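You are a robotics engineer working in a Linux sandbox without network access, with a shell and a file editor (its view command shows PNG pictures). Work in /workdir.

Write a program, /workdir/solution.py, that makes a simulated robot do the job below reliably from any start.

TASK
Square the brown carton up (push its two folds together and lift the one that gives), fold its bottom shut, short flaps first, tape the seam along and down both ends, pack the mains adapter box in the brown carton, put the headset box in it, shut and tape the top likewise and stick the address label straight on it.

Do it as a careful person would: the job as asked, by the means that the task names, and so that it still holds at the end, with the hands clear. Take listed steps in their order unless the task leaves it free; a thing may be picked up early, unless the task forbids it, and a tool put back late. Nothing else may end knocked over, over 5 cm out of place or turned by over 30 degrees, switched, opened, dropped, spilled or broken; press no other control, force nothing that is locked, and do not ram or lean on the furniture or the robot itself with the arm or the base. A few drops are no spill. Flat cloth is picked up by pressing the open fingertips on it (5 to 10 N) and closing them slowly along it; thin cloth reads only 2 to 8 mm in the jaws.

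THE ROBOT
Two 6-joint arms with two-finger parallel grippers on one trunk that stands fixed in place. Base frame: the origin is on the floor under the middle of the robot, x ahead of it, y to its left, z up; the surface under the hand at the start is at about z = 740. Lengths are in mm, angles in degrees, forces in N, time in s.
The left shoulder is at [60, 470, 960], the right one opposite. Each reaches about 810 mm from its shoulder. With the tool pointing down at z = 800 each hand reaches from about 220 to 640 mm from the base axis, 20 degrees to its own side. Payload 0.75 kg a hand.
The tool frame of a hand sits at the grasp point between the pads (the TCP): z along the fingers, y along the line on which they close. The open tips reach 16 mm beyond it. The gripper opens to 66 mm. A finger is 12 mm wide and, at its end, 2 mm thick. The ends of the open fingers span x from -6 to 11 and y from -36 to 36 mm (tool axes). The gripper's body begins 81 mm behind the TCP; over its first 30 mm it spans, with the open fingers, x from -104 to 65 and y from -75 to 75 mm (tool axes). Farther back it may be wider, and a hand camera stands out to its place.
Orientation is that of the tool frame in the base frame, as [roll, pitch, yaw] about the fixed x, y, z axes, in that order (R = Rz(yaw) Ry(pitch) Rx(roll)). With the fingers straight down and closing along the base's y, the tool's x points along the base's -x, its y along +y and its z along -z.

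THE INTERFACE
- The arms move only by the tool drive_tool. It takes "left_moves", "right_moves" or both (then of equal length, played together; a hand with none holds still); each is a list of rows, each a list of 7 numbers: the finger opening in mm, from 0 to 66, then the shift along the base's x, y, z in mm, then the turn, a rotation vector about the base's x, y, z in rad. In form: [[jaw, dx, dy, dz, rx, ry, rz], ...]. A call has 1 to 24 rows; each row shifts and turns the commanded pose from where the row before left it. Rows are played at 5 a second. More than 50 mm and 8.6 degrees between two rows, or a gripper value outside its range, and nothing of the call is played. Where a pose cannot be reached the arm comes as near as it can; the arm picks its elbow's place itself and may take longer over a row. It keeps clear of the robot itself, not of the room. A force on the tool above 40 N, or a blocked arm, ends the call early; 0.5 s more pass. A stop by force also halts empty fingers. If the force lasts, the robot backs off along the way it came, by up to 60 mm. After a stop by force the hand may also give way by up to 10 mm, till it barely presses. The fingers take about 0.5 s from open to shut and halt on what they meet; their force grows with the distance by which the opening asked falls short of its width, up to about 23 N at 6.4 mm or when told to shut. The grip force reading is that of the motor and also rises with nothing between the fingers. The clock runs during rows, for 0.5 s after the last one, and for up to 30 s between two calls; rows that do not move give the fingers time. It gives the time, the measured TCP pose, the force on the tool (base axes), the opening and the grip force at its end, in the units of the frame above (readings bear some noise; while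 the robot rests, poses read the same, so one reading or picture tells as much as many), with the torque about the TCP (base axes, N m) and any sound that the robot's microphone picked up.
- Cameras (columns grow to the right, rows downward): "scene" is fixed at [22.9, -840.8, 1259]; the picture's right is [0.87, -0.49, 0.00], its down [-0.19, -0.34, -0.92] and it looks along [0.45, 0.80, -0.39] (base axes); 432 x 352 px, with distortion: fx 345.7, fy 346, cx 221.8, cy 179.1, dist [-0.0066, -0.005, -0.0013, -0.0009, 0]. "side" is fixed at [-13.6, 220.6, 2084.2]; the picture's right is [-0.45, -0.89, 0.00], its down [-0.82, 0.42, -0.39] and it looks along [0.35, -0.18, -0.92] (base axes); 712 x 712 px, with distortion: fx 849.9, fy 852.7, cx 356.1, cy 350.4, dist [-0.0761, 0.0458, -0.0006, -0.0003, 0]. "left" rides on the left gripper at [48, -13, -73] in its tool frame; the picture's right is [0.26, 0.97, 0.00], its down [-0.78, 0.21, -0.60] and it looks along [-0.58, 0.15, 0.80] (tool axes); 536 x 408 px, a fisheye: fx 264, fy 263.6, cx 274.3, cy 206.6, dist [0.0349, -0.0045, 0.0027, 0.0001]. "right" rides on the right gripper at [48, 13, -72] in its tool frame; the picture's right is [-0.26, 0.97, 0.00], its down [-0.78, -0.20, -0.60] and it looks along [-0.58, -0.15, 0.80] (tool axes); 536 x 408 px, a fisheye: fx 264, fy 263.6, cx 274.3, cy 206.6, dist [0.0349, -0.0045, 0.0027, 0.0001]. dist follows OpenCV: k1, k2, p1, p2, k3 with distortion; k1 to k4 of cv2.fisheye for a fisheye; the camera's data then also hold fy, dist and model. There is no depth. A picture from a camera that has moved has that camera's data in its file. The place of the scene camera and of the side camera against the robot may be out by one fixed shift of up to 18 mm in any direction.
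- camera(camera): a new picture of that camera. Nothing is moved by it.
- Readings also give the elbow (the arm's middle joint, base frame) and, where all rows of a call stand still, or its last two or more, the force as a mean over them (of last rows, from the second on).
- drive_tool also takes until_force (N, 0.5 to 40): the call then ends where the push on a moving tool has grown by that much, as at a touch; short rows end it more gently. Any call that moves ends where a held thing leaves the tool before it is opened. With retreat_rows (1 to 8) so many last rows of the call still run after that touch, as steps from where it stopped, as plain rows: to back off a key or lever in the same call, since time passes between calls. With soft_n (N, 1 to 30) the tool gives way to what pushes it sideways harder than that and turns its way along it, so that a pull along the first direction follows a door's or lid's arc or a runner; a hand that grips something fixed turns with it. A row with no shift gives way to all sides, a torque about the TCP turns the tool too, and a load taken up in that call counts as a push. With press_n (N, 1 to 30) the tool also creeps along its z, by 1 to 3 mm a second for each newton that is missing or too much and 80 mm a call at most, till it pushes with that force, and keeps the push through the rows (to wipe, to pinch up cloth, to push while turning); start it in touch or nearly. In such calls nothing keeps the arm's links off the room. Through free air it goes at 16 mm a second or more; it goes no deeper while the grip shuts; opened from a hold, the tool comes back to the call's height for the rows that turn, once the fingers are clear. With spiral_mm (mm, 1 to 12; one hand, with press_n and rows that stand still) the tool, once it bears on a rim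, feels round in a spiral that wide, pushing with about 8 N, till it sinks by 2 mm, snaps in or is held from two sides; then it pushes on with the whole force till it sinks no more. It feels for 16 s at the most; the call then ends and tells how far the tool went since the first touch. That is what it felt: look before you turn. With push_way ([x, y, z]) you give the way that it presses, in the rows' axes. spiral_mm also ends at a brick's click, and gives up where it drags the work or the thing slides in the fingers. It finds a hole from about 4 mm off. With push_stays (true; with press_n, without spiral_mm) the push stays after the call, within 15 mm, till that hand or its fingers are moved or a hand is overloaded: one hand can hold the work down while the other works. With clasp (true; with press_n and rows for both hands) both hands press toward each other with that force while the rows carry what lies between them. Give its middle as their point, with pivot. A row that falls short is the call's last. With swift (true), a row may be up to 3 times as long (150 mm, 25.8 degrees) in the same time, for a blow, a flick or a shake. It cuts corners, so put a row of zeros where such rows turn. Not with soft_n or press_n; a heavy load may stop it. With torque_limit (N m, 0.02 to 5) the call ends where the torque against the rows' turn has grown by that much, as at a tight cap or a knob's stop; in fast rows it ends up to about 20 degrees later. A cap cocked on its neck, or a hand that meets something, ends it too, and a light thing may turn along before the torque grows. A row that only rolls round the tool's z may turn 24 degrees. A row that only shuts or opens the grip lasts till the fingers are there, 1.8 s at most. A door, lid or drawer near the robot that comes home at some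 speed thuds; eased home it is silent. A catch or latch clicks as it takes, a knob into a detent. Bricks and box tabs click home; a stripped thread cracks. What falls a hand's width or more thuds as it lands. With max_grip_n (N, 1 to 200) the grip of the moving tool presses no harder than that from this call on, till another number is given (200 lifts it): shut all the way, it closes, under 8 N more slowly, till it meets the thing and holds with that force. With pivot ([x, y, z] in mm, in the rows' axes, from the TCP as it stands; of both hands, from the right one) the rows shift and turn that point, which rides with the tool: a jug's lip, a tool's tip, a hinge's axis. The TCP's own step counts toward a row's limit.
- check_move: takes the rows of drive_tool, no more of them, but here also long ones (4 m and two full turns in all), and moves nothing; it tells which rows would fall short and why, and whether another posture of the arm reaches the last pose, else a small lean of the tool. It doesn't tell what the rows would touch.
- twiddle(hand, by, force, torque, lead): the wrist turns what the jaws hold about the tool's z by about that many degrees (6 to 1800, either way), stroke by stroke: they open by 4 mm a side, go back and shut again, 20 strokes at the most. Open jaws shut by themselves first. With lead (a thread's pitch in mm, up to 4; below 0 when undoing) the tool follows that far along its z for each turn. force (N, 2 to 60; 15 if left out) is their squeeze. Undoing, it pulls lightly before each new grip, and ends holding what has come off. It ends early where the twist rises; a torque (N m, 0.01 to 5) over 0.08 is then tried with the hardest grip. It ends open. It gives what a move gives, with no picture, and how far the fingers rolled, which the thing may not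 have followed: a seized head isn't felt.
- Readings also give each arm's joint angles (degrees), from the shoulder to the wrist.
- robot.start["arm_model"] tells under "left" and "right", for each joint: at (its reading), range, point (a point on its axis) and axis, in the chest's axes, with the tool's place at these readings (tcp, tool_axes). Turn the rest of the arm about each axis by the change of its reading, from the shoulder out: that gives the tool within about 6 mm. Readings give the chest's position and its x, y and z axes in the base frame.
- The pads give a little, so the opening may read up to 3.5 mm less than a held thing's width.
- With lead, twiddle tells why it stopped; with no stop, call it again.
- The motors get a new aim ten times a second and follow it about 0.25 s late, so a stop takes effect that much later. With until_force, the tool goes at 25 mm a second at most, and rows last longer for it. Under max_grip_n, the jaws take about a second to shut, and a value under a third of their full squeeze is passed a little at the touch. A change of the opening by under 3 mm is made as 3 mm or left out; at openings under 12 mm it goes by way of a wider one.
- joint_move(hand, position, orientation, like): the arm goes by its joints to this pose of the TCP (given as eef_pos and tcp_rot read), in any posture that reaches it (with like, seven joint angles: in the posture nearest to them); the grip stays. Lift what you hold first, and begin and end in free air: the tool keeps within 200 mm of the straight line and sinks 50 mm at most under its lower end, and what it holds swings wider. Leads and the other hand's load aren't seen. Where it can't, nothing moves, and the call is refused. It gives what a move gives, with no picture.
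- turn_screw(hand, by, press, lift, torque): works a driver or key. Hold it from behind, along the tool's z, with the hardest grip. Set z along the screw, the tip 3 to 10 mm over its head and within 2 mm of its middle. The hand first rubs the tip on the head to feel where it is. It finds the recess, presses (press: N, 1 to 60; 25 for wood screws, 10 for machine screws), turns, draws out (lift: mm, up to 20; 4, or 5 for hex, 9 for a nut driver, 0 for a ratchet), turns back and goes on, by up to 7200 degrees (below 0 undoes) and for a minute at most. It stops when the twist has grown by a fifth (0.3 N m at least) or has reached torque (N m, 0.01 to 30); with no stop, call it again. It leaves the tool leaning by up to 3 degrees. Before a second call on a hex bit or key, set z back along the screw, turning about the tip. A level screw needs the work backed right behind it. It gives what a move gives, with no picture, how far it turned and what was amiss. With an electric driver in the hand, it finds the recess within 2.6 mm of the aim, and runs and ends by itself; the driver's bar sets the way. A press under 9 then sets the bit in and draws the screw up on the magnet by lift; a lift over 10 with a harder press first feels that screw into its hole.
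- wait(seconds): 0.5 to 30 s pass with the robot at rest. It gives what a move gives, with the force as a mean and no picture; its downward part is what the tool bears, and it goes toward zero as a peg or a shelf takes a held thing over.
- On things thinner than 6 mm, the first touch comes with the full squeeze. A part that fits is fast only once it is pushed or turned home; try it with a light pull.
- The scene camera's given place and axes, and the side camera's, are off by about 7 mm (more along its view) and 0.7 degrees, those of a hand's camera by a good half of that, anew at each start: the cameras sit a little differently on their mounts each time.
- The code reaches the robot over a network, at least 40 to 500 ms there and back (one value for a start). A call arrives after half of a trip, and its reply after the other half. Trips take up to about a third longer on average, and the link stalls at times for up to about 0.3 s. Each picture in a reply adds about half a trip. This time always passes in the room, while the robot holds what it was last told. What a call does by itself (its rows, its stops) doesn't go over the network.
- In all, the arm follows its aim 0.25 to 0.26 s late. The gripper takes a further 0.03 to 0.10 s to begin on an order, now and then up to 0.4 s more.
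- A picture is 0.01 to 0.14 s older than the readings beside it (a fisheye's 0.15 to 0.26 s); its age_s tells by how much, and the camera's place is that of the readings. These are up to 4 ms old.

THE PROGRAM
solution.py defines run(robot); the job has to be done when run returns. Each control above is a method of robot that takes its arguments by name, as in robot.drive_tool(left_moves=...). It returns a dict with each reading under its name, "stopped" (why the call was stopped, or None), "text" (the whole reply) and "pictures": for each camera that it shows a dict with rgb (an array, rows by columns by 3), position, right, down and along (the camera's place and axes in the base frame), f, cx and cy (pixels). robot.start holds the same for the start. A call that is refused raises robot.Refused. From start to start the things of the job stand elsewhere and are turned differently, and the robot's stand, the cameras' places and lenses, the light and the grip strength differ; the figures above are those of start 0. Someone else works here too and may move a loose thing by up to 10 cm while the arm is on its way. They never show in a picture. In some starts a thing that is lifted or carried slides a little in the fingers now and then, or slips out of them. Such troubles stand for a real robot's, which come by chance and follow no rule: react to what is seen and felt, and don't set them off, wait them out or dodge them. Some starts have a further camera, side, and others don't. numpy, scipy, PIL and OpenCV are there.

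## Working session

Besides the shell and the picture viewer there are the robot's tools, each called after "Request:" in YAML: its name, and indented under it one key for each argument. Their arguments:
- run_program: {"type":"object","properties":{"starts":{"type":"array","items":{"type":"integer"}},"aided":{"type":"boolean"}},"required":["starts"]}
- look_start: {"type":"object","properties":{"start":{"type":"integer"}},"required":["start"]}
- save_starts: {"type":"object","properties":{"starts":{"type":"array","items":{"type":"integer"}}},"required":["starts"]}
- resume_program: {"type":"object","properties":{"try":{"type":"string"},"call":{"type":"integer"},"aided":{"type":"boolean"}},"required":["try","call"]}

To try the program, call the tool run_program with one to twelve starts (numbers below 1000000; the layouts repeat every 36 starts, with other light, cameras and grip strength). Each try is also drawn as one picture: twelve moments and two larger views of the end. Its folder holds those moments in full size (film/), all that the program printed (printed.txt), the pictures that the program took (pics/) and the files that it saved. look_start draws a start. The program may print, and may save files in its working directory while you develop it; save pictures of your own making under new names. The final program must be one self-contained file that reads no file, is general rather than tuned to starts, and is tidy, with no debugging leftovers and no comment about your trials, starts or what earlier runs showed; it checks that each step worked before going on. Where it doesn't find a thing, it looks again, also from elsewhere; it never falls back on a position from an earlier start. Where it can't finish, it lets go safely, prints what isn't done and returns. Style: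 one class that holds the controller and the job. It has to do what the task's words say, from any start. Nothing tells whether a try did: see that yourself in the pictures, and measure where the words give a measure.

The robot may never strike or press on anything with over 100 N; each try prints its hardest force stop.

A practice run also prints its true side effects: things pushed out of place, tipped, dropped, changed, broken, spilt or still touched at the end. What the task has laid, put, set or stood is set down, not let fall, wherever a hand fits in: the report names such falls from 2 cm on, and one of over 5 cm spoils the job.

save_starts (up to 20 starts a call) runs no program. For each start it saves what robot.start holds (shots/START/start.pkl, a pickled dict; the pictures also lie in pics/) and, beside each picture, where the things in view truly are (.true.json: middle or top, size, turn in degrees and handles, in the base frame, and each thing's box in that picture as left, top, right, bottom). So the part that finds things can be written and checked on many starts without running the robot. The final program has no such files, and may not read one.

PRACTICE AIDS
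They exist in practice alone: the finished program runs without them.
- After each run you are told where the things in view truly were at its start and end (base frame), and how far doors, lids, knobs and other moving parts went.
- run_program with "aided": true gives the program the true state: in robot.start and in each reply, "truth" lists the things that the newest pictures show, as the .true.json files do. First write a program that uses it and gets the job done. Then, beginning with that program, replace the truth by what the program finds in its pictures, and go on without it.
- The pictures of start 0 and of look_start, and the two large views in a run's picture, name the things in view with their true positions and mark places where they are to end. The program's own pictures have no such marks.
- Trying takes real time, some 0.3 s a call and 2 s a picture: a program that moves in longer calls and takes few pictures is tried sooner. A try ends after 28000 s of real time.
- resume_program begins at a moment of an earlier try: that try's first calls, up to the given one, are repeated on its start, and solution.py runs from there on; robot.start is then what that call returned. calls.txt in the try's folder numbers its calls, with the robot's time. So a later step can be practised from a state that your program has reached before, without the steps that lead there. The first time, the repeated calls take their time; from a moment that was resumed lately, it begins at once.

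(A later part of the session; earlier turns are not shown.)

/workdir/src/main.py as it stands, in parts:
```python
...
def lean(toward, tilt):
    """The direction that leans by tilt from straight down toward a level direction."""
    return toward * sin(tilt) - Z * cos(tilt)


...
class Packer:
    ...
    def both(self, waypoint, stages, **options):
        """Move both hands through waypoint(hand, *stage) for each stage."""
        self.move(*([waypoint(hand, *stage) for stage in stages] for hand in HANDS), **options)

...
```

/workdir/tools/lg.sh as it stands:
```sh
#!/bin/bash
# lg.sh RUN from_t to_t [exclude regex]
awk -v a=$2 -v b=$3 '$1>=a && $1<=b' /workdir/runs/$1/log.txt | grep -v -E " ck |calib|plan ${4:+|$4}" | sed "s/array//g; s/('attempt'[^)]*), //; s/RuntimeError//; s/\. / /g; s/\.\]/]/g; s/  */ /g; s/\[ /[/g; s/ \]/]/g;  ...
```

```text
truly, parts that move: brown carton back wall turns from 90 (shut) to 0 (open) degrees: 178 at the start, 54.9 to 178 on the way, 88.5 at the end; brown carton back bottom flap turns from 90 (shut) to 0 (open) degrees: 0 at the start, -0.1 to 90.3 on the way, 90 at the end; brown carton right wall turns from 90 (shut) to 0 (open) degrees: 2 at the start, 2 to 125.1 on the way, 91.5 at the end; brown carton back top flap turns from 90 (shut) to 0 (open) degrees: 0 at the start, -22 to 90.3 on the way, 90.2 at the end; brown carton left wall turns from 90 (shut) to 0 (open) degrees: 2 at the start, 2 to 125.1 on the way, 91.5 at the end; brown carton right bottom flap turns from 90 (shut) to 0 (open) degrees: -0 at the start, -0.4 to 105.9 on the way, 89.7 at the end; brown carton front bottom flap turns from 90 (shut) to 0 (open) degrees: 0 at the start, -7.6 to 90.3 on the way, 90 at the end; brown carton right top flap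 turns from 90 (shut) to 0 (open) degrees: -0 at the start, -0.3 to 105.2 on the way, 89.9 at the end
The job is done.

start 142: the program ran to its end; ended at 852 s after 501 calls; force stops 0; side effects: none; picture: runs/091_start142/film.png
truly, at the start (base frame, mm): brown carton middle [447.0, -136.0, 742.0], turned -59.0 degrees; mains adapter box middle [443.0, 196.0, 758.0], turned 169.0 degrees; brown carton inside top [409.0, -159.0, 818.0], turned -59.0 degrees; headset box middle [371.0, 87.0, 756.0], turned -49.0 degrees; address label middle [640.0, 84.0, 815.0], turned -106.0 degrees; brown carton left bottom flap middle [357.0, -150.0, 748.0], turned to 0.0 degrees (shut 90.0, open 0.0); brown carton front bottom flap middle [371.0, -182.0, 742.0], turned to 0.0 degrees (shut 90.0, open 0.0); brown carton left wall middle [429.0, -106.0, 748.0], turned to 2.0 degrees (shut 90.0, open 0.0); brown carton back bottom flap middle [449.0, -311.0, 751.0], turned to 0.0 degrees (shut 90.0, open 0.0); brown carton back wall middle [525.0, -265.0, 751.0], turned to 178.0 degrees (shut 90.0, open 0.0); brown carton left top flap middle [502.0, -62.0, 748.0], turned to 0.0 degrees (shut 90.0, open 0.0); brown carton right bottom flap middle [471.0, -339.0, 744.0], turned to -0.0 degrees (shut 90.0, open 0.0); brown carton front top flap middle [524.0, -90.0, 742.0], turned to 0.0 degrees (shut 90.0, open 0.0); brown carton right wall middle [543.0, -295.0, 744.0], turned to 2.0 degrees (shut 90.0, open 0.0); brown carton back top flap middle [601.0, -219.0, 751.0], turned to 0.0 degrees (shut 90.0, open 0.0); brown carton right top flap middle [616.0, -251.0, 744.0], turned to -0.0 degrees (shut 90.0, open 0.0)
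truly, at the end (base frame, mm): brown carton middle [458.0, -42.0, 792.0], turned -43.0 degrees; mains adapter box middle [440.0, -130.0, 765.0], turned 137.0 degrees; brown carton inside top [405.0, -98.0, 748.0], turned -43.0 degrees; headset box middle [360.0, -58.0, 763.0], turned -39.0 degrees; address label middle [391.0, -123.0, 845.0], turned -133.0 degrees; brown carton back top flap middle [376.0, -123.0, 843.0], turned to 90.2 degrees (shut 90.0, open 0.0); brown carton back wall middle [350.0, -151.0, 792.0], turned to 88.3 degrees (shut 90.0, open 0.0); brown carton right top flap middle [458.0, -146.0, 839.0], turned to 89.9 degrees (shut 90.0, open 0.0); brown carton left top flap middle [349.0, -47.0, 839.0], turned to 89.9 degrees (shut 90.0, open 0.0); brown carton front top flap middle [432.0, -70.0, 843.0], turned to 90.2 degrees (shut 90.0, open 0.0); brown carton right wall middle [486.0, -172.0, 792.0], turned to 91.7 degrees (shut 90.0, open 0.0); brown carton back bottom flap middle [376.0, -123.0, 742.0], turned to 90.0 degrees (shut 90.0, open 0.0); brown carton left wall middle [322.0, -20.0, 792.0], turned to 91.7 degrees (shut 90.0, open 0.0); brown carton left bottom flap middle [349.0, -47.0, 745.0], turned to 89.7 degrees (shut 90.0, open 0.0); brown carton front bottom flap middle [432.0, -70.0, 742.0], turned to 90.0 degrees (shut 90.0, open 0.0)
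truly, parts that move: brown carton left bottom flap turns from 90 (shut) to 0 (open) degrees: 0 at the start, -0.2 to 102.1 on the way, 89.7 at the end; brown carton front bottom flap turns from 90 (shut) to 0 (open) degrees: 0 at the start, -12.9 to 90.3 on the way, 90 at the end; brown carton left wall turns from 90 (shut) to 0 (open) degrees: 2 at the start, 2 to 135 on the way, 91.7 at the end; brown carton back bottom flap turns from 90 (shut) to 0 (open) degrees: 0 at the start, 0 to 90.3 on the way, 90 at the end; brown carton back wall turns from 90 (shut) to 0 (open) degrees: 178 at the start, 45 to 178 on the way, 88.3 at the end; brown carton left top flap turns from 90 (shut) to 0 (open) degrees: 0 at the start, 0 to 104.3 on the way, 89.9 at the end; brown carton right bottom flap turns from 90 (shut) to 0 (open) degrees: -0 at the start, -0.4 to 104.5 on the way, 89.7 at the end; brown carton front top flap turns from 90 (shut) to 0 (open) degrees: 0 at the start, -10.1 to 90.3 on the way, 90.2 at the end
The job is done.
```

```bash
cd /workdir; for s in 72 93 95 74 86 140; do echo "== $s"; grep -n "" runs/091_start$s/log.txt | grep -E -A9 "L12(2[5-9]|3[0-9])" | grep -E "L12[23]|look" | head -9 | sed 's/^[0-9]*://; s/  */ /g; s/bb90 fb90 lb90 rb90/B/' | cut -c1-170; done; grep -n "def flip_motion" src/main.py
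```

```text
== 72
 425 L1225 l tip[-135 1 -84] lag[ 2 -1 -1] F[-4 -3 4] g0.0 | r tip[136 0 -85] lag[-3 0 0] F[ 1 -4 4] g0.0 
 427 L1226 l tip[-112 2 -84] lag[-1 -2 -1] F[-10 -2 0] g0.0 | r tip[115 -1 -86] lag[-1 1 1] F[ 8 -4 1] g0.0 
 429 L1228 l tip[-113 2 14] lag[ 0 -2 0] F[-1 5 -6] g0.0 | r tip[113 -2 13] lag[0 2 1] F[ 4 4 -7] g0.0 
 438 L1229 l tip[-113 -2 14] lag[0 2 0] F[-4 1 -4] g0.0 | r tip[114 1 15] lag[-1 0 -1] F[ 4 7 -6] g0.0 
 439 L1230 l tip[-113 0 -56] lag[-1 0 -2] F[-11 -3 3] g0.0 | r tip[114 0 -58] lag[-1 0 0] F[ 7 -6 3] g0.0 
 441 L1231 l tip[-112 2 -86] lag[-2 -2 -5] F[-13 -2 6] g0.0 | r tip[115 0 -91] lag[-1 0 0] F[11 -6 4] g0.0 
 443 L1233 l tip[-162 1 32] lag[-1 -1 0] F[-1 0 -4] g0.0 | r tip[164 1 32] lag[ 0 -1 0] F[ 0 0 -6] g0.0 
 462 look [352. -73. -84. 90. 0. 0. 0. 0.] err [35.1 7.7 -3.4] z818 B lw92 fit (343, 0.56)
 462 FAIL turn the carton over RuntimeError('the carton does not look as it should') [('turn_over', 1547), ('look_at_carton', 808)] call 289
== 93
 486 L1225 l tip[-134 2 -85] lag[ 1 -2 0] F[-4 -3 4] g0.0 | r tip[134 -2 -85] lag[0 2 0] F[ 1 -3 4] g0.0 
 488 L1226 l tip[-112 4 -84] lag[-1 -4 -1] F[-10 -2 -2] g0.0 | r tip[111 -1 -85] lag[3 1 0] F[ 7 -3 3] g0.0 
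 491 L1228 l tip[-112 6 15] lag[-2 -6 -1] F[ 1 6 -6] g0.0 | r tip[111 -3 14] lag[3 3 0] F[ 3 5 -6] g0.0 
 500 L1229 l tip[-113 1 14] lag[-1 -1 0] F[-4 2 -4] g0.0 | r tip[110 -3 14] lag[3 3 0] F[ 6 2 -6] g0.0 
 501 L1230 l tip[-111 2 -56] lag[-2 -2 -2] F[-11 -3 3] g0.0 | r tip[112 0 -57] lag[ 2 0 -1] F[ 7 -3 3] g0.0 
 503 L1231 l tip[-112 4 -86] lag[-2 -4 -5] F[-10 -3 4] g0.0 | r tip[111 -2 -90] lag[ 2 2 -1] F[ 8 -3 3] g0.0 
 506 L1233 l tip[-163 2 32] lag[ 0 -2 0] F[ 0 -1 -4] g0.0 | r tip[162 0 31] lag[2 0 1] F[ 0 -1 -4] g0.0 
 527 look [335. -72. -84. 90. 0. 0. 0. 0.] err [37.7 4.4 -1. ] z818 B lw92 fit (339, 0.57)
 527 FAIL turn the carton over RuntimeError('the carton does not look as it should') [('turn_over', 1547), ('look_at_carton', 808)] call 294
== 95
 491 L1225 l tip[-136 0 -83] lag[ 3 0 -2] F[-3 -4 4] g0.0 | r tip[134 -2 -84] lag[ 0 2 -1] F[ 3 -4 5] g0.0 
 493 L1226 l tip[-112 0 -81] lag[-1 0 -4] F[-10 -6 4] g0.0 | r tip[110 -2 -84] lag[ 4 2 -1] F[ 9 -2 0] g0.0 
 495 L1228 l tip[-111 -1 18] lag[-2 1 -4] F[ 0 7 -6] g0.0 | r tip[110 -1 14] lag[3 1 0] F[ 0 5 -6] g0.0 
 504 L1229 l tip[-111 -2 17] lag[-3 2 -3] F[-4 5 -6] g0.0 | r tip[110 -2 14] lag[3 2 0] F[ 5 2 -6] g0.0 
 505 L1230 l tip[-111 0 -56] lag[-2 0 -2] F[-10 -5 4] g0.0 | r tip[110 -1 -57] lag[ 3 1 -1] F[10 -5 4] g0.0 
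 507 L1231 l tip[-112 -2 -87] lag[-2 2 -4] F[-9 -4 4] g0.0 | r tip[110 1 -87] lag[ 4 -1 -4] F[ 8 -3 4] g0.0 
 510 L1233 l tip[-165 0 35] lag[ 2 0 -3] F[ 0 0 -4] g0.0 | r tip[164 1 34] lag[ 0 -1 -2] F[ 0 0 -4] g0.0 
 529 look [356. -41. -92. 90. 0. 0. 0. 0.] err [43. -0. -0.3] z818 B lw92 fit (359, 0.59)
 529 FAIL turn the carton over RuntimeError('the carton does not look as it should') [('turn_over', 1547), ('look_at_carton', 808)] call 306
== 74
 490 L1225 l tip[-134 -2 -84] lag[ 1 2 -1] F[-3 -2 4] g0.0 | r tip[133 -2 -84] lag[ 1 2 -1] F[ 1 -4 3] g0.0 
 492 L1226 l tip[-116 4 -84] lag[ 3 -4 -1] F[-17 -2 1] g0.0 | r tip[117 2 -84] lag[-4 -2 -1] F[14 -5 4] g0.0 
 494 L1228 l tip[-117 8 14] lag[ 3 -8 0] F[-4 6 -5] g0.0 | r tip[117 2 13] lag[-3 -2 1] F[ 8 3 -6] g0.0 
 503 L1229 l tip[-116 4 13] lag[ 2 -4 1] F[-7 3 -5] g0.0 | r tip[117 3 14] lag[-4 -3 0] F[12 4 -6] g0.0 
 505 L1230 l tip[-115 4 -57] lag[ 1 -4 -1] F[-13 -4 4] g0.0 | r tip[118 4 -56] lag[-4 -4 -2] F[11 -4 3] g0.0 
 506 L1231 l tip[-116 5 -90] lag[ 3 -5 -1] F[-17 -4 5] g0.0 | r tip[117 4 -87] lag[-4 -4 -4] F[12 -5 8] g0.0 
 509 L1233 l tip[-163 0 33] lag[ 0 0 -1] F[ 0 -1 -5] g0.0 | r tip[161 0 32] lag[3 0 0] F[ 0 0 -5] g0.0 
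 519 look [350. -73. -83. 87. 0. -1. -1. -0.] err [ 3.2 -0. -0.8] z792 B lw92 fit (185, 0.95)
 536 look [352. -69. -82. 87. -10. -1. -11. -0.] err [ 2.3 -0.4 -0.6] z792 B bt-11 ft-11 lw92 fit (191, 0.93)
== 86
 553 L1225 l tip[-133 0 -83] lag[ 0 0 -2] F[-1 -7 3] g0.0 | r tip[132 2 -83] lag[ 2 -2 -2] F[ 3 -2 4] g0.0 
 556 L1226 l tip[-115 6 -82] lag[ 2 -6 -3] F[-11 -6 4] g0.0 | r tip[112 2 -83] lag[ 1 -2 -2] F[14 -4 1] g0.0 
 558 L1228 l tip[-115 4 16] lag[ 1 -4 -2] F[-4 6 -5] g0.0 | r tip[112 1 17] lag[ 1 -1 -3] F[ 1 3 -7] g0.0 
 567 L1229 l tip[-115 3 18] lag[ 2 -3 -4] F[-8 6 -6] g0.0 | r tip[113 5 17] lag[ 1 -5 -3] F[ 5 5 -7] g0.0 
 568 L1230 l tip[-116 2 -56] lag[ 3 -2 -2] F[-9 -7 3] g0.0 | r tip[111 6 -55] lag[ 2 -6 -3] F[13 -1 4] g0.0 
 570 L1231 l tip[-116 4 -87] lag[ 2 -4 -4] F[-10 -5 3] g0.0 | r tip[112 8 -86] lag[ 2 -8 -5] F[12 -1 4] g0.0 
 572 L1233 l tip[-164 3 36] lag[ 1 -3 -4] F[ 1 -2 -5] g0.0 | r tip[163 2 35] lag[ 1 -2 -3] F[-1 0 -4] g0.0 
 583 look [ 354. 17. -102. 88. 1. -0. 1. 1.] err [ 0.5 -0.4 -0. ] z792 B lw92 fit (203, 0.96)
 600 look [ 357. 18. -101. 88. -11. -1. -10. 0.] err [ 1. 0. -0.4] z792 B bt-10 ft-10 lw92 fit (203, 0.96)
== 140
 432 L1225 l tip[-131 3 -83] lag[-2 -3 -2] F[-2 -4 4] g0.0 | r tip[133 2 -85] lag[ 1 -2 0] F[ 1 -4 4] g0.0 
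 434 L1226 l tip[-114 5 -84] lag[ 0 -5 -1] F[-13 -4 0] g0.0 | r tip[115 3 -86] lag[-2 -3 1] F[12 -5 1] g0.0 
 436 L1228 l tip[-114 6 15] lag[ 0 -6 -1] F[-3 6 -5] g0.0 | r tip[115 4 13] lag[-1 -4 1] F[ 5 5 -6] g0.0 
 445 L1229 l tip[-114 5 16] lag[ 0 -5 -2] F[-7 5 -6] g0.0 | r tip[115 3 13] lag[-2 -3 1] F[ 7 3 -6] g0.0 
 446 L1230 l tip[-115 6 -56] lag[ 1 -6 -2] F[-13 -5 3] g0.0 | r tip[115 4 -57] lag[-1 -4 -1] F[10 -4 4] g0.0 
 448 L1231 l tip[-115 5 -89] lag[ 2 -5 -2] F[-13 -4 4] g0.0 | r tip[114 2 -88] lag[-1 -2 -3] F[12 -3 5] g0.0 
 450 L1233 l tip[-161 1 34] lag[-2 -1 -2] F[ 0 -2 -4] g0.0 | r tip[164 2 32] lag[ 0 -2 0] F[ 1 0 -5] g0.0 
 460 look [373. -42. -90. 89. -0. -0. 1. -0.] err [1.1 0.6 0. ] z792 B lw91 fit (195, 0.97)
 475 look [379. -44. -89. 89. -12. -0. -10. -0.] err [ 1.4 1.1 -0.5] z792 B bt-11 ft-10 lw91 fit (208, 0.94)
1216:    def flip_motion(self):
```

View /workdir/runs/091_start72/film.png

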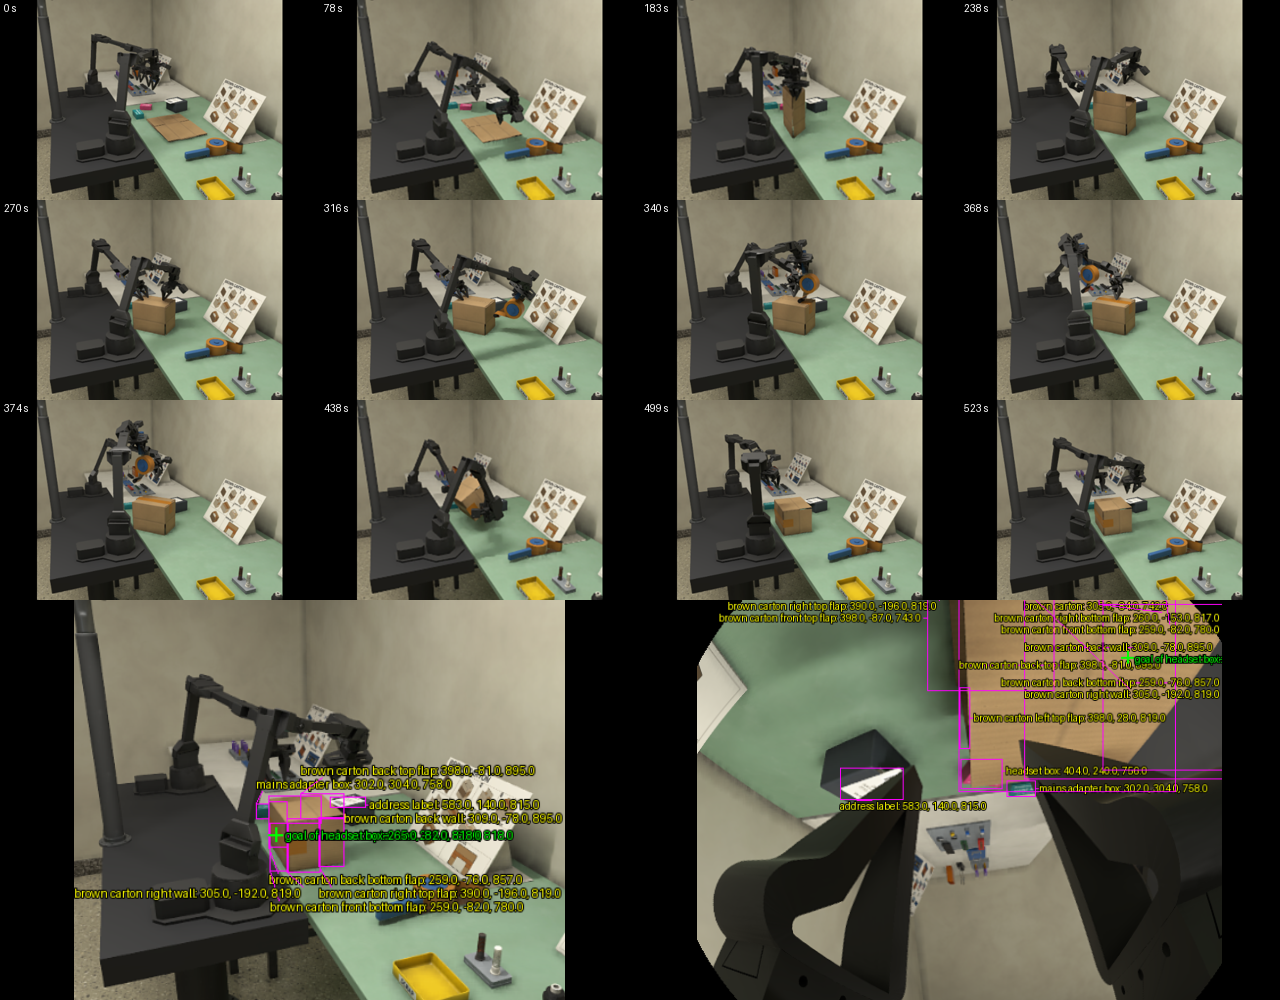

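```bash
cd /workdir; cat > /tmp/op.py <<'E'
import re,glob,sys
src=open('/workdir/src/main.py').read().split('\n') if len(sys.argv)<3 else open(sys.argv[2]).read().split('\n')
ln=lambda t:[i+1 for i,l in enumerate(src) if t in l][0]
A,B,C=ln('self.both(at_fold, [(0, 0, 9)] * 2)'),ln('(0, 0, -1, height)'),ln('(6, 10), (9, force)')
for f in sorted(glob.glob('runs/%s_start*/log.txt'%sys.argv[1])):
    cur={}
    for l in open(f):
        m=re.match(r'\s*\d+\s+L(\d+) ',l)
        if m and int(m[1]) in(A,B,C):
            v=[[int(x) for x in g.split()] for g in re.findall(r'\[([-\d ]+)\]',l)]; cur[int(m[1])]=v
        if ' opening ' in l: op=l.split('[')[1].split(']')[0].split()[-1]
        if '. push_folds' in l:
            a,b,c=cur[A],cur[B],cur[C]
            print(f[14:17],'OK' if 'lw' in l else '--',op,'F',a[2][2],a[5][2],'z0',a[0][2],a[3][2],'dz',b[0][2]-a[0][2],b[3][2]-a[3][2],'a',b[0][0],b[3][0],'b',b[0][1],b[3][1],b[2],b[5],'l',c[0],'r',c[3], [round(float(x)) for x in l.split('[')[1].split(']')[0].split()])
E
python3 /tmp/op.py 091 | tr -d ','; grep -E "opening|FAIL" runs/091_start78/log.txt | cut -c1-330
```

```text
103 OK 0. F 7 12 z0 2 3 dz 0 2 a -191 187 b 4 0 [-12 -4 8] [9 -5 -1] l [-191 2 2] r [167 0 76] [447 -127 -95]
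130 OK 0. F 10 17 z0 3 3 dz 1 2 a -188 190 b 1 -3 [-10 0 7] [11 1 -1] l [-188 0 4] r [172 -1 74] [349 -210 -77]
140 OK 0. F 14 14 z0 3 4 dz 0 3 a -190 188 b 1 3 [-14 -3 10] [10 -4 0] l [-189 2 3] r [168 4 78] [349 -95 -87]
141 OK 0. F 17 12 z0 3 2 dz 0 4 a -191 185 b 2 2 [-16 -3 11] [8 -2 0] l [-189 2 4] r [169 1 73] [340 -119 -81]
142 OK -25. F 11 12 z0 3 3 dz 0 1 a -188 188 b 2 -4 [-20 0 7] [9 0 0] l [-188 2 3] r [172 -3 73] [451 -199 -60]
72/ -- 0. F 10 14 z0 3 2 dz 1 1 a -188 187 b 2 1 [-12 -4 6] [8 -1 1] l [-190 2 3] r [179 3 71] [438 -135 -88]
72/ OK 25. F 14 12 z0 4 2 dz 0 5 a -190 185 b 3 1 [-14 -6 10] [8 -3 -2] l [-190 2 5] r [168 2 75] [438 -128 -88]
74/ OK 0. F 8 21 z0 3 4 dz 0 2 a -189 191 b 1 -2 [-18 -2 8] [13 3 -4] l [-189 1 4] r [172 0 76] [346 -198 -79]
78/ -- 25. F 14 14 z0 4 3 dz 0 3 a -191 184 b 0 2 [-13 -5 10] [9 -2 -3] l [-177 -9 6] r [160 2 78] [323 -108 -92]
78/ -- 0. F 12 18 z0 3 3 dz 1 2 a -190 184 b 4 2 [-12 -2 10] [9 -1 -2] l [-182 -1 5] r [160 1 77] [288 -108 -90]
78/ -- 0. F 14 18 z0 3 3 dz 1 0 a -190 185 b 3 1 [-14 -3 8] [8 -1 0] l [-182 -1 6] r [161 0 75] [291 -114 -88]
78/ -- 0. F 13 12 z0 4 3 dz 0 2 a -190 185 b 3 1 [-13 -3 11] [9 -1 -3] l [-193 8 4] r [175 6 74] [298 -64 -87]
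78/ -- 0. F 14 13 z0 4 3 dz -1 3 a -189 185 b 0 1 [-12 -3 4] [9 -3 0] l [-191 7 4] r [177 6 73] [298 -62 -87]
78/ -- 0. F 20 13 z0 3 2 dz 0 4 a -189 185 b 2 0 [-12 -1 9] [10 -1 -4] l [-191 6 3] r [176 6 74] [298 -61 -86]
78/ -- 0. F 14 13 z0 3 3 dz 1 5 a -189 186 b 2 2 [-16 -5 11] [8 0 -2] l [-180 -2 7] r [158 -2 78] [298 -69 -86]
78/ -- 0. F 13 18 z0 3 3 dz 1 4 a -190 185 b 2 0 [-16 -4 9] [7 1 -2] l [-190 4 3] r [179 6 71] [298 -67 -85]
86/ -- 25. F 8 19 z0 4 2 dz 1 3 a -189 188 b 1 -2 [-17 -9 5] [12 2 1] l [-168 -23 6] r [162 -6 72] [310 -319 -98]
86/ OK 25. F 6 26 z0 3 2 dz 1 1 a -189 187 b 1 -3 [-21 -8 6] [11 2 -1] l [-189 2 4] r [169 -1 72] [328 -324 -92]
86/ OK 0. F 8 14 z0 3 2 dz -1 4 a -189 187 b -1 -4 [-21 -8 7] [9 2 -1] l [-189 -1 2] r [166 -3 75] [336 -274 -92]
93/ -- -25. F 12 10 z0 3 3 dz 0 0 a -188 185 b 2 -2 [-14 -1 8] [8 5 -3] l [-188 3 3] r [176 1 74] [376 -89 -62]
93/ OK -25. F 17 10 z0 3 2 dz 1 2 a -187 186 b 2 -3 [-10 0 4] [10 1 -3] l [-186 3 3] r [168 1 74] [374 -83 -62]
95/ -- 0. F 5 10 z0 2 4 dz 0 1 a -189 185 b -1 -2 [-16 2 6] [7 -4 2] l [-189 -1 2] r [177 -5 75] [447 -226 -49]
95/ OK 0. F 3 10 z0 1 4 dz 1 2 a -189 186 b 1 -3 [-17 2 5] [12 4 1] l [-188 1 2] r [169 0 74] [444 -219 -50]
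  26 opening [-120.   40.  -15.   25.] {'mains': -2, 'heads': -24, 'addre': 8, 'tape ': 14, 'stand': 8}
  26 plan {'bottom': array([340., -95., -48.]), 'packing': array([340., -70., -82.]), 'opening': array([-120.,   40.,  -15.,   25.]), 'top': array([370., -95., -48.]), 'standing': array([370.,  30.])} edge 190.0 cpu 30
 101 opening [-120.   40.  -15.   25.] {'addre': 9, 'tape ': 14, 'stand': 8}
 132 opening [-40.   0.   0.  25.] {'addre': 23, 'tape ': 11, 'stand': 8}
 152 opening [ 0.  0.  0. 25.] {'addre': 20, 'tape ': 11, 'stand': 10}
 188 opening [-40.   0.   0.   0.] {'tape ': 11, 'stand': 6}
 206 opening [0. 0. 0. 0.] {'tape ': 11, 'stand': 8}
 242 opening [0. 0. 0. 0.] {'tape ': 11, 'stand': 15}
 277 opening [ 0. 40.  0.  0.] {'addre': 11, 'tape ': 20, 'stand': 23}
 294 opening [0. 0. 0. 0.] {'addre': 7, 'tape ': 21}
 330 FAIL open the carton RuntimeError('the walls have not parted') [('open_carton', 1477), ('expect', 359)] call 163
 339 opening [0. 0. 0. 0.] {'addre': 9, 'tape ': 17}
 373 opening [0. 0. 0. 0.] {'addre': 6, 'tape ': 12, 'stand': 7}
 414 opening [0. 0. 0. 0.] {'addre': 5, 'tape ': 9, 'stand': 10}
 456 opening [0. 0. 0. 0.] {'addre': 13, 'tape ': 8, 'stand': 9}
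 498 FAIL open the carton RuntimeError('the walls have not parted') [('open_carton', 1477), ('expect', 359)] call 250
 507 opening [ 80. -40.  30. -25.] {'addre': 15, 'tape ': 19, 'stand': -7}
 532 opening [  0.   0.   0. -25.] {'stand': -12}
 552 FAIL open the carton RuntimeError('a move was cut short (left hand out of reach, approached as far as the arm can)') [('open_carton', 1474), ('push_folds', 886), ('both', 314), ('move', 300), ('play', 265)] call 278
 568 opening [  0.   0.   0. -25.] {'stand': -14}
 588 FAIL open the carton RuntimeError('a move was cut short (left hand out of reach, approached as far as the arm can)') [('open_carton', 1474), ('push_folds', 888), ('both', 314), ('move', 300), ('play', 265)] call 298
```

```bash
cd /workdir; grep -h -E "^ *[0-9]+ tape " runs/091_start*/log.txt | cut -c1-68 | paste - - ; for s in 103 130; do echo == $s; grep -E "FAIL|grip" runs/091_start$s/log.txt | cut -c1-120; done; W=200 tools/lg.sh 091_start103 700 1010 "glance|look|find|L10[0-9][0-9]|L11[0-4]" | sed 's/B bt90 ft90 lt90 rt90 lw92//; s/l tip[^|]*| //' | head -50
```

```text
 415 tape 999999999999999999999 99999999999200000 99999999995100000 	 975 tape 999999999999999999999 99920001799999999 99989877899998977 
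 990 tape 999999999999999999999 99940001799999999 99889889999999987 	1153 tape 999999999999999999999 99999994899999999 99999879999989888 
 407 tape 999999999999999999999 99999999100000100 99999999999310000 	 822 tape 999999999999999999999 99990000100047888 10159999999999988 
 834 tape 999999999999999999999 99980000010049998 10059999999999899 	 988 tape 999999999999999999999 99999999999999977 99999999999999999 
 410 tape 999999999999999999999 99999999997000000 99999999999411000 	 762 tape 999999999999999999999 99999999999999999 99999999999999999 
 514 tape 999999999999999999999 99999999999710000 99999999998300000 	 955 tape 999999999999999999999 99999999999988777 99999999999999988 
 413 tape 999999999999999999999 99999993100000100 99999999999300000 	 782 tape 999999999999999999999 99999999999999999 99999999999998988 
 405 tape 999999999999999999999 99999999999400000 99999999996000000 	 467 tape 999999999999999999999 99999999999500000 99999999996100000 
 867 tape 999999999999999999999 99999999999999998 99999999999999999 	 530 tape 999999999999999999999 99999999999410000 99999999997100000 
 957 tape 999999999999999999999 99899999999988878 99999999999999998 	 462 tape 999999999999999999999 99999999996101010 99999999998300000 
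 470 tape 999999999999999999999 99999999999200000 99999999994000100 	
== 103
 319 grip [-45.1 -16.5  -9.7] beta 50.4 y [-0.0, -1.0, 0.01] (57, 0.75)
 507 FAIL pack the mains adapter box RuntimeError('a move was cut short (stopped in row 13 (left hand): the held thing l
 743 grip [-41.3 -16.5 -12.4] beta 48.3 y [-0.0, -1.0, 0.01] (56, 0.78)
 782 FAIL shut and tape the top RuntimeError('the roller does not meet the carton') [('shut_and_tape', 1534), ('tape_mot
 880 grip [-44.6 -16.5 -10.8] beta 49.3 y [-0.01, -1.0, 0.01] (52, 0.79)
 975 FAIL shut and tape the top RuntimeError('the tape does not run along the seam and down both ends') [('shut_and_tape
1058 grip [-48.7 -16.5  -9.6] beta 49.2 y [-0.0, -1.0, 0.01] (54, 0.68)
== 130
 317 grip [-43.9 -16.5 -12.8] beta 48.5 y [-0.0, -1.0, -0.0] (73, 0.79)
 650 FAIL shut and tape the top RuntimeError('a move was cut short (stopped in row 16 (right hand): the held thing left 
 732 grip [-47.6 -16.5 -13.7] beta 48.1 y [-0.0, -1.0, -0.0] (73, 0.83)
 822 FAIL shut and tape the top RuntimeError('the tape does not run along the seam and down both ends') [('shut_and_tape
 896 grip [-50.3 -16.5  -6.1] beta 53.3 y [-0.01, -1.0, -0.0] (81, 0.83)
 734 take_gun [460.5 -96.6 -39.8] z792 tilt 90  
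 743 grip [-41.3 -16.5 -12.4] beta 48.3 y [-0.0, -1.0, 0.01] (56, 0.78)
 746 L1177 r tip[275 9 69] lag[-4 1 -5] F[-5 -4 -3] g21.9 G[b7 lean4 t94] C[-1 -3 -1]  
 748 L1178 r tip[242 15 64] lag[4 -1 -1] F[-9 -14 -4] g24.1 G[b6 lean1 t93] C[-1 -3 -1]  rip
 758 L1179 r tip[140 24 200] lag[0 -2 -4] F[8 14 -1] g22.2 G[b10 lean1 t90] C[-1 -3 -1]  rip, snap, rip
 760 L1180 r tip[134 25 189] lag[-5 -3 -6] F[2 2 14] g22.0 G[b6 lean-1 t89] C[-1 -3 -1]  rip
 761 L1180 r tip[131 23 188] lag[-2 -1 1] F[-2 -6 3] g22.0 G[b0 lean-2 t88] C[-1 -3 -1]  
 762 L1181 r tip[135 26 187] lag[-1 -3 1] F[-4 -5 8] g22.2 G[b-0 lean-3 t87] C[-1 -3 -1]  
 765 L1182 r tip[76 22 189] lag[-6 1 1] F[5 8 6] g22.2 G[b-7 lean-4 t86] C[-1 -3 -1]  rip, rip
 768 L1183 l tip[-68 29 60] lag[-2 1 0] F[9 -4 -3] g55.7 G[b-7 lean-4 t86] C[0 -3 -1]  
 771 L1184 l tip[-29 56 48] lag[-1 -3 2] F[-13 0 1] g0.0 G[b-9 lean-4 t86] C[0 -3 -1]  
 773 L1185 l tip[-29 56 3] lag[-1 -3 3] F[-8 0 18] g0.0 G[b-9 lean-4 t86] C[0 -3 -1]  
 779 L1187 r tip[-105 23 175] lag[0 0 14] F[2 -6 1] g21.9 G[b-58 lean-21 t69] C[-1 -3 -1]  rip, rip
 781 L1187 r tip[-105 23 162] lag[0 0 19] F[1 2 4] g21.9 G[b-80 lean-28 t61] C[-1 -3 -1]  snap
 782 L1187 r tip[-106 23 155] lag[0 0 18] F[0 3 6] g21.9 G[b-87 lean-30 t58] C[-1 -3 -1]  
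 782 FAIL shut and tape the top ('the roller does not meet the carton') [('shut_and_tape', 1534), ('tape_motion', 1187), ('feel', 1170), ('expect', 359)] call 475
 782 fail [460.5 -97.1 -39.8] z792 tilt 90  
 839 fold_long_flaps [463 -95.6 -39.8] z792 tilt 90  
 872 take_gun [463 -95.6 -39.8] z792 tilt 90  
 880 grip [-44.6 -16.5 -10.8] beta 49.3 y [-0.01, -1.0, 0.01] (52, 0.79)
 883 L1177 r tip[276 0 72] lag[-4 4 -5] F[-16 -13 -4] g21.9 G[b3 lean5 t94] C[-2 -3 -1]  
 885 L1178 r tip[242 11 66] lag[6 -1 0] F[-7 -11 -4] g24.1 G[b4 lean2 t93] C[-2 -3 -1]  rip
 894 L1179 r tip[141 20 205] lag[-1 0 -6] F[9 13 -1] g22.2 G[b5 lean0 t90] C[-2 -2 -1]  rip, snap, rip
 897 L1180 r tip[133 22 188] lag[-5 -2 -1] F[5 5 15] g22.0 G[b3 lean-1 t89] C[-2 -2 -1]  rip
 898 L1181 r tip[134 23 187] lag[-2 -2 -1] F[-3 -4 8] g22.0 G[b4 lean-1 t89] C[-2 -2 -1]  
 900 L1182 r tip[75 18 189] lag[-5 3 -1] F[5 7 7] g22.0 G[b-3 lean-2 t88] C[-2 -2 -1]  rip, rip
 903 L1183 l tip[-69 32 58] lag[-1 -2 2] F[9 -3 -2] g56.0 G[b-3 lean-2 t88] C[-2 -2 -1]  
 906 L1184 l tip[-31 55 49] lag[1 -2 1] F[-13 -1 1] g0.0 G[b-2 lean-1 t88] C[-2 -2 -1]  
 909 L1185 l tip[-30 52 3] lag[0 1 3] F[4 0 18] g0.0 G[b-3 lean-2 t88] C[-2 -2 -1]  
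 914 L1187 r tip[-101 24 186] lag[-6 -3 1] F[3 -4 7] g21.9 G[b-3 lean-3 t86] C[-2 -2 -1]  rip, rip, rip, rip
 923 L1188 r tip[-269 12 111] lag[0 1 -4] F[7 -9 -2] g21.9 G[b-5 lean0 t90] C[-2 -2 -1]  rip
 928 L1189 l tip[12 10 3] lag[0 2 3] F[-2 0 21] g0.0 G[b-6 lean0 t90] C[-2 -2 -1]  
 930 L1191 r tip[-246 13 112] lag[-10 -1 -4] F[0 -8 -3] g24.9 G[b-34 lean-8 t94] C[-2 -2 -1]  rip
 933 L1192 r tip[-237 12 50] lag[-11 1 -2] F[-7 1 -1] g25.1 G[b-42 lean-10 t93] C[-2 -2 -1]  
 938 L1193 r tip[-195 24 215] lag[-1 -3 -2] F[0 0 -10] g22.8 G[b5 lean0 t90] C[-2 -2 -1]  snap
 940 L1194 l tip[12 13 26] lag[0 -1 2] F[18 -1 -3] g0.0 G[b5 lean0 t90] C[-2 -2 -1]  
 942 L1195 l tip[-53 195 82] lag[2 -2 1] F[14 4 -2] g0.0 G[b5 lean0 t91] C[-2 -2 -1]  
 944 L1196 r tip[-75 20 286] lag[-5 1 -3] F[0 -2 -9] g22.8 G[b-2 lean-1 t90] C[-2 -2 -1]  
 944 tape_motion [463.5 -95.6 -39.8] z792 tilt 90  
 975 tape 999999999999999999999 99920001799999999 99989877899998977  (187, 0.85)
 975 FAIL shut and tape the top ('the tape does not run along the seam and down both ends') [('shut_and_tape', 1537), ('expect', 359)] call 588
 975 fail [463.5 -95.6 -39.8] z792 tilt 90  
 990 tape 999999999999999999999 99940001799999999 99889889999999987  (179, 0.86)
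```

```bash
cd /workdir; cat > /tmp/gl.py <<'E'
import re,glob,sys
for f in sorted(glob.glob('runs/%s_start*/log.txt'%sys.argv[1])):
    out=None
    for l in open(f):
        if ' grip [' in l:
            if out: print(out)
            out=f[14:17]+' d%s'%l.split('[')[1].split(']')[0].split()[-1]; 
        m=re.search(r'L(\d+) .*r tip\[([-\d ]+)\].*g([\d.]+) G\[b(-?\d+) lean(-?\d+) t(\d+)\]',l)
        if m and out:
            a,b,z=map(int,m[2].split()); k=int(m[1])-int(sys.argv[2])
            if k in(1,2,3,5,10,11,14,15): out+=' %s:%d/%d%s'%({1:'R',2:'air',3:'T',5:'T2',10:'T3',11:'air',14:'L',15:'L2'}[k],int(m[4]),int(m[6])-90 if k<11 and k>1 else int(m[5]),'*%.1f'%float(m[3]) if k in(1,14) else '')
        if re.match(r' *\d+ tape ',l) and out: print(out,l.split()[3][:12]); out=None
    if out: print(out)
E
python3 /tmp/gl.py 091 1177; python3 /tmp/gl.py 090 1167
```

```text
103 d-9.7 R:4/2*24.1 air:6/0 T:3/-1 T2:2/-1 T3:-2/-3 air:7/6 L:-14/-1*24.5 L2:-13/-2 999999999992
103 d-12.4 R:6/1*24.1 air:10/0 T:6/-1 T:0/-2 T2:-7/-4 T3:-58/-21 T3:-80/-29 T3:-87/-32
103 d-10.8 R:4/2*24.1 air:5/0 T:3/-1 T2:-3/-2 T3:-3/-4 air:-5/0 L:-34/-8*24.9 L2:-42/-10 999200017999
103 d-9.6 R:6/3*24.1 air:8/0 T:3/-1 T2:-1/-2 T3:0/-3 air:-1/2 L:-26/-5*24.9 L2:-31/-6 999999948999
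130 d-12.8 R:6/3*23.8 air:8/1 T:4/0 T2:0/-1 T3:0/-2 air:1/3 L:-24/-4*24.1 L2:-38/-8 999999991000
130 d-13.7 R:5/2*23.8 air:8/1 T:3/-1 T2:1/-1 T3:-5/-5 air:-4/1 L:-26/-6*23.8 L2:-40/-10 999900001000
130 d-6.1 R:3/2*23.5 air:8/1 T:6/0 T:0/-1 T2:0/-1 T3:3/-1 air:5/4 L:-8/0*24.8 L2:-12/0 999999999999
140 d-11.3 R:11/2*23.6 air:10/0 T:10/0 T2:8/0 T3:9/-1 air:7/2 L:-11/-3*24.0 L2:-17/-5 999999999970
140 d-12.9 R:9/2*23.2 R:7/2*23.2 air:12/1 T:12/0 T2:7/0 T3:10/-1 air:9/3 L:7/2*23.6 L2:4/2 999999999999
141 d-12.5 R:3/2*22.8 air:7/1 T:7/0 T2:3/0 T3:4/-1 air:2/3 L:-2/2*23.2 L2:-6/1 999999999997
141 d-11.9 R:4/2*23.2 air:12/1 T:11/0 T2:5/0 T3:5/-1 air:2/3 L:-12/-1*23.6 L2:-15/-2 999999999999
142 d19.8 R:8/1*23.5 air:-3/-4 T:1/-3 T2:9/0 T3:11/1 air:6/6 L:6/4*23.7 L2:4/3 999999931000
142 d-12.9 R:7/2*23.2 air:14/2 T:12/1 T2:4/0 T3:5/-1 air:5/4 L:0/2*23.2 L:-4/1*23.7 L2:-9/0 999999999999
72/ d-10.3 R:5/2*23.8 air:4/0 T:6/0 T2:1/0 T3:1/-2 air:-6/3 L:-8/2*24.1 L2:-19/-1 999999999994
74/ d-10.1 R:7/2*23.8 air:9/1 T:7/0 T2:3/0 T3:6/-1 air:3/2 L:-11/-1*24.1 L2:-16/-2 999999999995
74/ d-11.2 R:-1/3*23.2 R:-6/2*23.2 R:-7/3*23.2 air:2/1 T:2/0 T2:-1/0 T3:5/-2 air:14/2 L:-5/-3*24.7 L2:-9/-4 999999999999
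86/ d-9.2 R:9/3*22.9 air:13/1 T:11/0 T2:4/0 T3:10/0 air:8/4 L:6/3*23.1 L2:4/3 999999999994
86/ d-11.7 R:-1/1*23.3 air:4/0 T:3/-1 T2:5/0 T3:8/0 air:7/2 L:-7/-2*23.1 L:-8/-1*23.8 L2:-8/-1 998999999999
93/ d-12.7 R:7/3*23.0 air:12/1 T:11/1 T2:5/-1 T3:6/-1 air:3/3 L:1/2*23.0 L2:-11/-2 999999999961
95/ d-10.2 R:4/3*23.4 air:8/2 T:5/0 T2:1/-1 T3:4/-1 air:2/5 L:0/2*23.7 L2:-2/2 999999999992
103 d-12.5 R:8/5*23.8 air:6/6 T:7/4 T2:-9/1 T3:-9/-1 air:-12/0 L:-14/-2*23.9 L2:-12/-1 999999999994
103 d-11.8 R:5/4*23.8 air:6/5 T:3/4 T:1/4 T2:-12/1 T3:-9/0 air:-10/0 L:-31/-6*25.3 L2:-35/-8 000000029999
103 d-6.9 R:3/4*23.4 air:5/5 T:4/4 T2:-5/2 T3:-17/-3 air:-16/-2 L:-28/-6*24.5 L2:-31/-6 000000039999
103 d-11.3 R:3/4*23.9 air:6/5 T:1/3 T2:-14/0 T3:-14/-2 air:-12/-1 L:-28/-6*24.5 L2:-29/-6 100000029999
103 d-8.2 R:4/4*23.8 air:4/4 T:2/3 T2:-11/0 T3:-15/-2 air:-18/-2 L:-28/-5*24.5 L2:-38/-8 000000029999
142 d-13.1 R:7/5*23.0 air:8/6 T:8/5 T2:-2/2 T3:-7/0 air:-12/9 L:-20/3*23.5 L2:-17/2 999300000000
74/ d-11.6 R:6/4*23.8 air:6/4 T:4/3 T:-6/0 T2:-11/-1 T3:-11/-2 air:-14/-2 L:-46/-12*24.7 L2:-55/-14 200000000000
74/ d-11.2 R:7/4*23.8 air:5/5 T:6/4 T2:-9/0 T3:-6/-1 air:-10/-1 L:-25/-5*24.1 L2:-40/-9 999400000000
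74/ d-7.1 R:4/5*23.2 air:4/5 T:5/4 T:3/3 T2:-8/0 T3:-7/-1 air:-8/1 L:-17/-2*24.1 L2:-22/-3 999999999992
74/ d-7.9 R:5/4*23.6 air:6/5 T:7/4 T2:-1/2 T2:-7/1 T3:-3/0 air:-7/1 L:-19/-3*24.3 L2:-24/-3 999999947999
```

```bash
cd /workdir; W=200 tools/lg.sh 091_start142 285 400 "glance|look|L10[0-9][0-9]" | sed 's/B lw92//; s/l tip[^|]*| //' | grep -v " l tip" | head -40; W=200 tools/lg.sh 091_start130 630 735 "glance|look|L10[0-9][0-9]" | sed 's/B bt90 ft90 lt90 rt90 lw92//; s/l tip[^|]*| //' | grep -v " l tip" | head -30
```

```text
 291 L1105 r tip[502 -223 -37] lag[-3 1 -1] F[-6 -5 0] g65.8 
 292 find tape gun [579.6 -587.2 -8.1] err [1.2 -0.6 -0.5] (85, 0.94)
 294 L1109 r tip[499 -221 -129] lag[-1 1 2] F[2 0 2] g49.9 
 295 L1110 r tip[499 -221 -169] lag[-1 1 2] F[1 0 4] g49.9 
 298 L1111 r tip[498 -220 -170] lag[0 -1 3] F[-3 -1 2] g22.8 
 303 L1113 r tip[535 -187 -68] lag[2 2 9] F[1 1 -9] g21.9 
 304 L1114 r tip[536 -187 -67] lag[1 2 9] F[3 2 -9] g21.6 
 306 L1116 r tip[540 -185 -24] lag[-3 -1 -4] F[2 1 -9] g21.6 
 307 L1117 r tip[538 -185 77] lag[-1 0 -5] F[2 1 -8] g21.6 
 307 take_gun [396.2 -77.4 -51.5] z866 tilt 90 B ft3 lw92 
 316 grip [-37.3 -16.5 19.8] beta 40.5 y [0.0, -1.0, -0.0] (131, 0.95)
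 318 L1177 r tip[271 -16 58] lag[-1 1 0] F[-1 2 -2] g21.6 G[b12 lean2 t92] C[0 -4 -1] B ft3 lw92 
 321 L1178 r tip[240 -15 61] lag[4 0 -3] F[3 -4 -3] g23.5 G[b8 lean1 t90] C[1 -3 -1] B ft3 lw92 
 330 L1179 r tip[141 -9 193] lag[-1 1 0] F[2 7 -5] g21.6 G[b-3 lean-4 t86] C[1 -3 -1] B ft3 lw92 rip, rip
 332 L1180 r tip[130 -6 183] lag[-1 -2 -3] F[2 -1 12] g21.6 G[b1 lean-3 t87] C[1 -3 -1]  rip
 334 L1181 r tip[135 -5 181] lag[1 -3 -1] F[-2 -6 8] g22.1 G[b1 lean-4 t86] C[1 -3 -1]  
 336 L1182 r tip[77 -5 182] lag[-7 -2 -1] F[3 -4 6] g21.6 G[b9 lean-0 t90] C[1 -3 -1]  rip
 350 L1187 r tip[-96 -3 181] lag[-7 -4 0] F[6 -4 6] g21.6 G[b11 lean1 t91] C[1 -2 -1]  rip, rip, rip, rip
 359 L1188 r tip[-261 -17 107] lag[-1 2 -4] F[13 -8 -5] g21.6 G[b6 lean6 t92] C[1 -2 -1]  rip
 365 L1191 r tip[-239 -14 109] lag[-9 -1 -5] F[-5 -1 -2] g23.7 G[b6 lean4 t91] C[1 -2 -1]  rip
 369 L1192 r tip[-233 -13 29] lag[-14 -2 3] F[-4 -1 -1] g24.4 G[b4 lean3 t91] C[1 -2 -1]  rip
 374 L1193 r tip[-195 -8 210] lag[1 1 -3] F[-4 3 -6] g21.9 G[b-22 lean-7 t83] C[2 -2 -1]  snap
 381 L1196 r tip[-79 -7 280] lag[-1 0 -4] F[-7 10 2] g21.6 G[b-19 lean-7 t83] C[2 -2 -1]  
 381 tape_motion [398.2 -77.4 -51.5] z866 tilt 90  
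 389 L1137 r tip[556 -176 75] lag[-4 4 -4] F[-14 -11 -9] g21.6 
 391 L1138 r tip[556 -175 -23] lag[-4 3 -6] F[0 0 0] g21.6 
 398 L1139 r tip[514 -213 -136] lag[-16 -8 -31] F[-5 -4 24] g21.6 
 400 L1141 r tip[498 -224 -168] lag[0 3 1] F[-1 -1 1] g49.7 
 639 L1105 r tip[392 -272 39] lag[-2 1 -2] F[-5 -2 1] g66.0 
 640 find tape gun [511.7 -555.8 24.5] err [2.6 0.4 0.1] (88, 0.94)
 641 L1109 r tip[399 -263 -51] lag[0 -1 -2] F[1 0 1] g50.0 
 643 L1110 r tip[399 -264 -92] lag[0 0 -1] F[1 -1 2] g50.0 
 646 L1111 r tip[399 -263 -93] lag[1 -1 0] F[2 0 5] g22.1 
 650 L1113 r tip[419 -225 7] lag[0 0 0] F[1 0 -1] g0.0 
 650 FAIL shut and tape the top ('a move was cut short (stopped in row 16 (right hand): the held thing left the tool; the commanded pose is now the measured one)') [('shut_and_tape', 1531), ('take_gun
 650 fail [355.6 -124.2 -40.6] z792 tilt 90 B bt88 ft88 lt90 rt90 lw92 
 682 fold_long_flaps [355.1 -123.7 -40.6] z792 tilt 90  
 698 L1105 r tip[400 -266 38] lag[-1 1 -1] F[-5 -3 1] g65.6 
 699 find tape gun [601.1 -592 128.1] err [55.7 7 -83.2] (35, 1.0)
 703 L1105 r tip[525 -188 38] lag[0 0 -2] F[-10 -4 0] g65.6 
 704 find tape gun [551.4 -596.3 30.6] err [6 2.7 -0.8] (26, 0.84)
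 708 L1105 r tip[460 -270 38] lag[0 0 -1] F[10 3 -1] g65.6 
 709 find tape gun [548.6 -597.6 30.8] err [3.3 1.4 -0.6] (89, 0.95)
 711 L1109 r tip[457 -273 -53] lag[1 1 0] F[1 1 3] g51.7 
 712 L1110 r tip[458 -273 -93] lag[1 1 0] F[2 0 2] g51.7 
 715 L1111 r tip[456 -275 -96] lag[3 2 3] F[-2 -1 4] g22.1 
 719 L1113 r tip[472 -225 8] lag[4 3 8] F[2 0 -9] g21.8 
 721 L1114 r tip[473 -223 11] lag[3 1 5] F[5 2 -8] g21.8 
 722 L1116 r tip[477 -221 53] lag[-1 -1 -7] F[1 -1 -9] g21.8 
 724 L1117 r tip[476 -221 153] lag[0 -1 -7] F[0 0 -8] g21.8 
 724 take_gun [355.1 -123.7 -40.6] z792 tilt 90  
 732 grip [-47.6 -16.5 -13.7] beta 48.1 y [-0.0, -1.0, -0.0] (73, 0.83)
 734 L1177 r tip[277 14 71] lag[-1 1 -4] F[-8 -6 -3] g21.8 G[b7 lean4 t93] C[-1 -2 0]  
```

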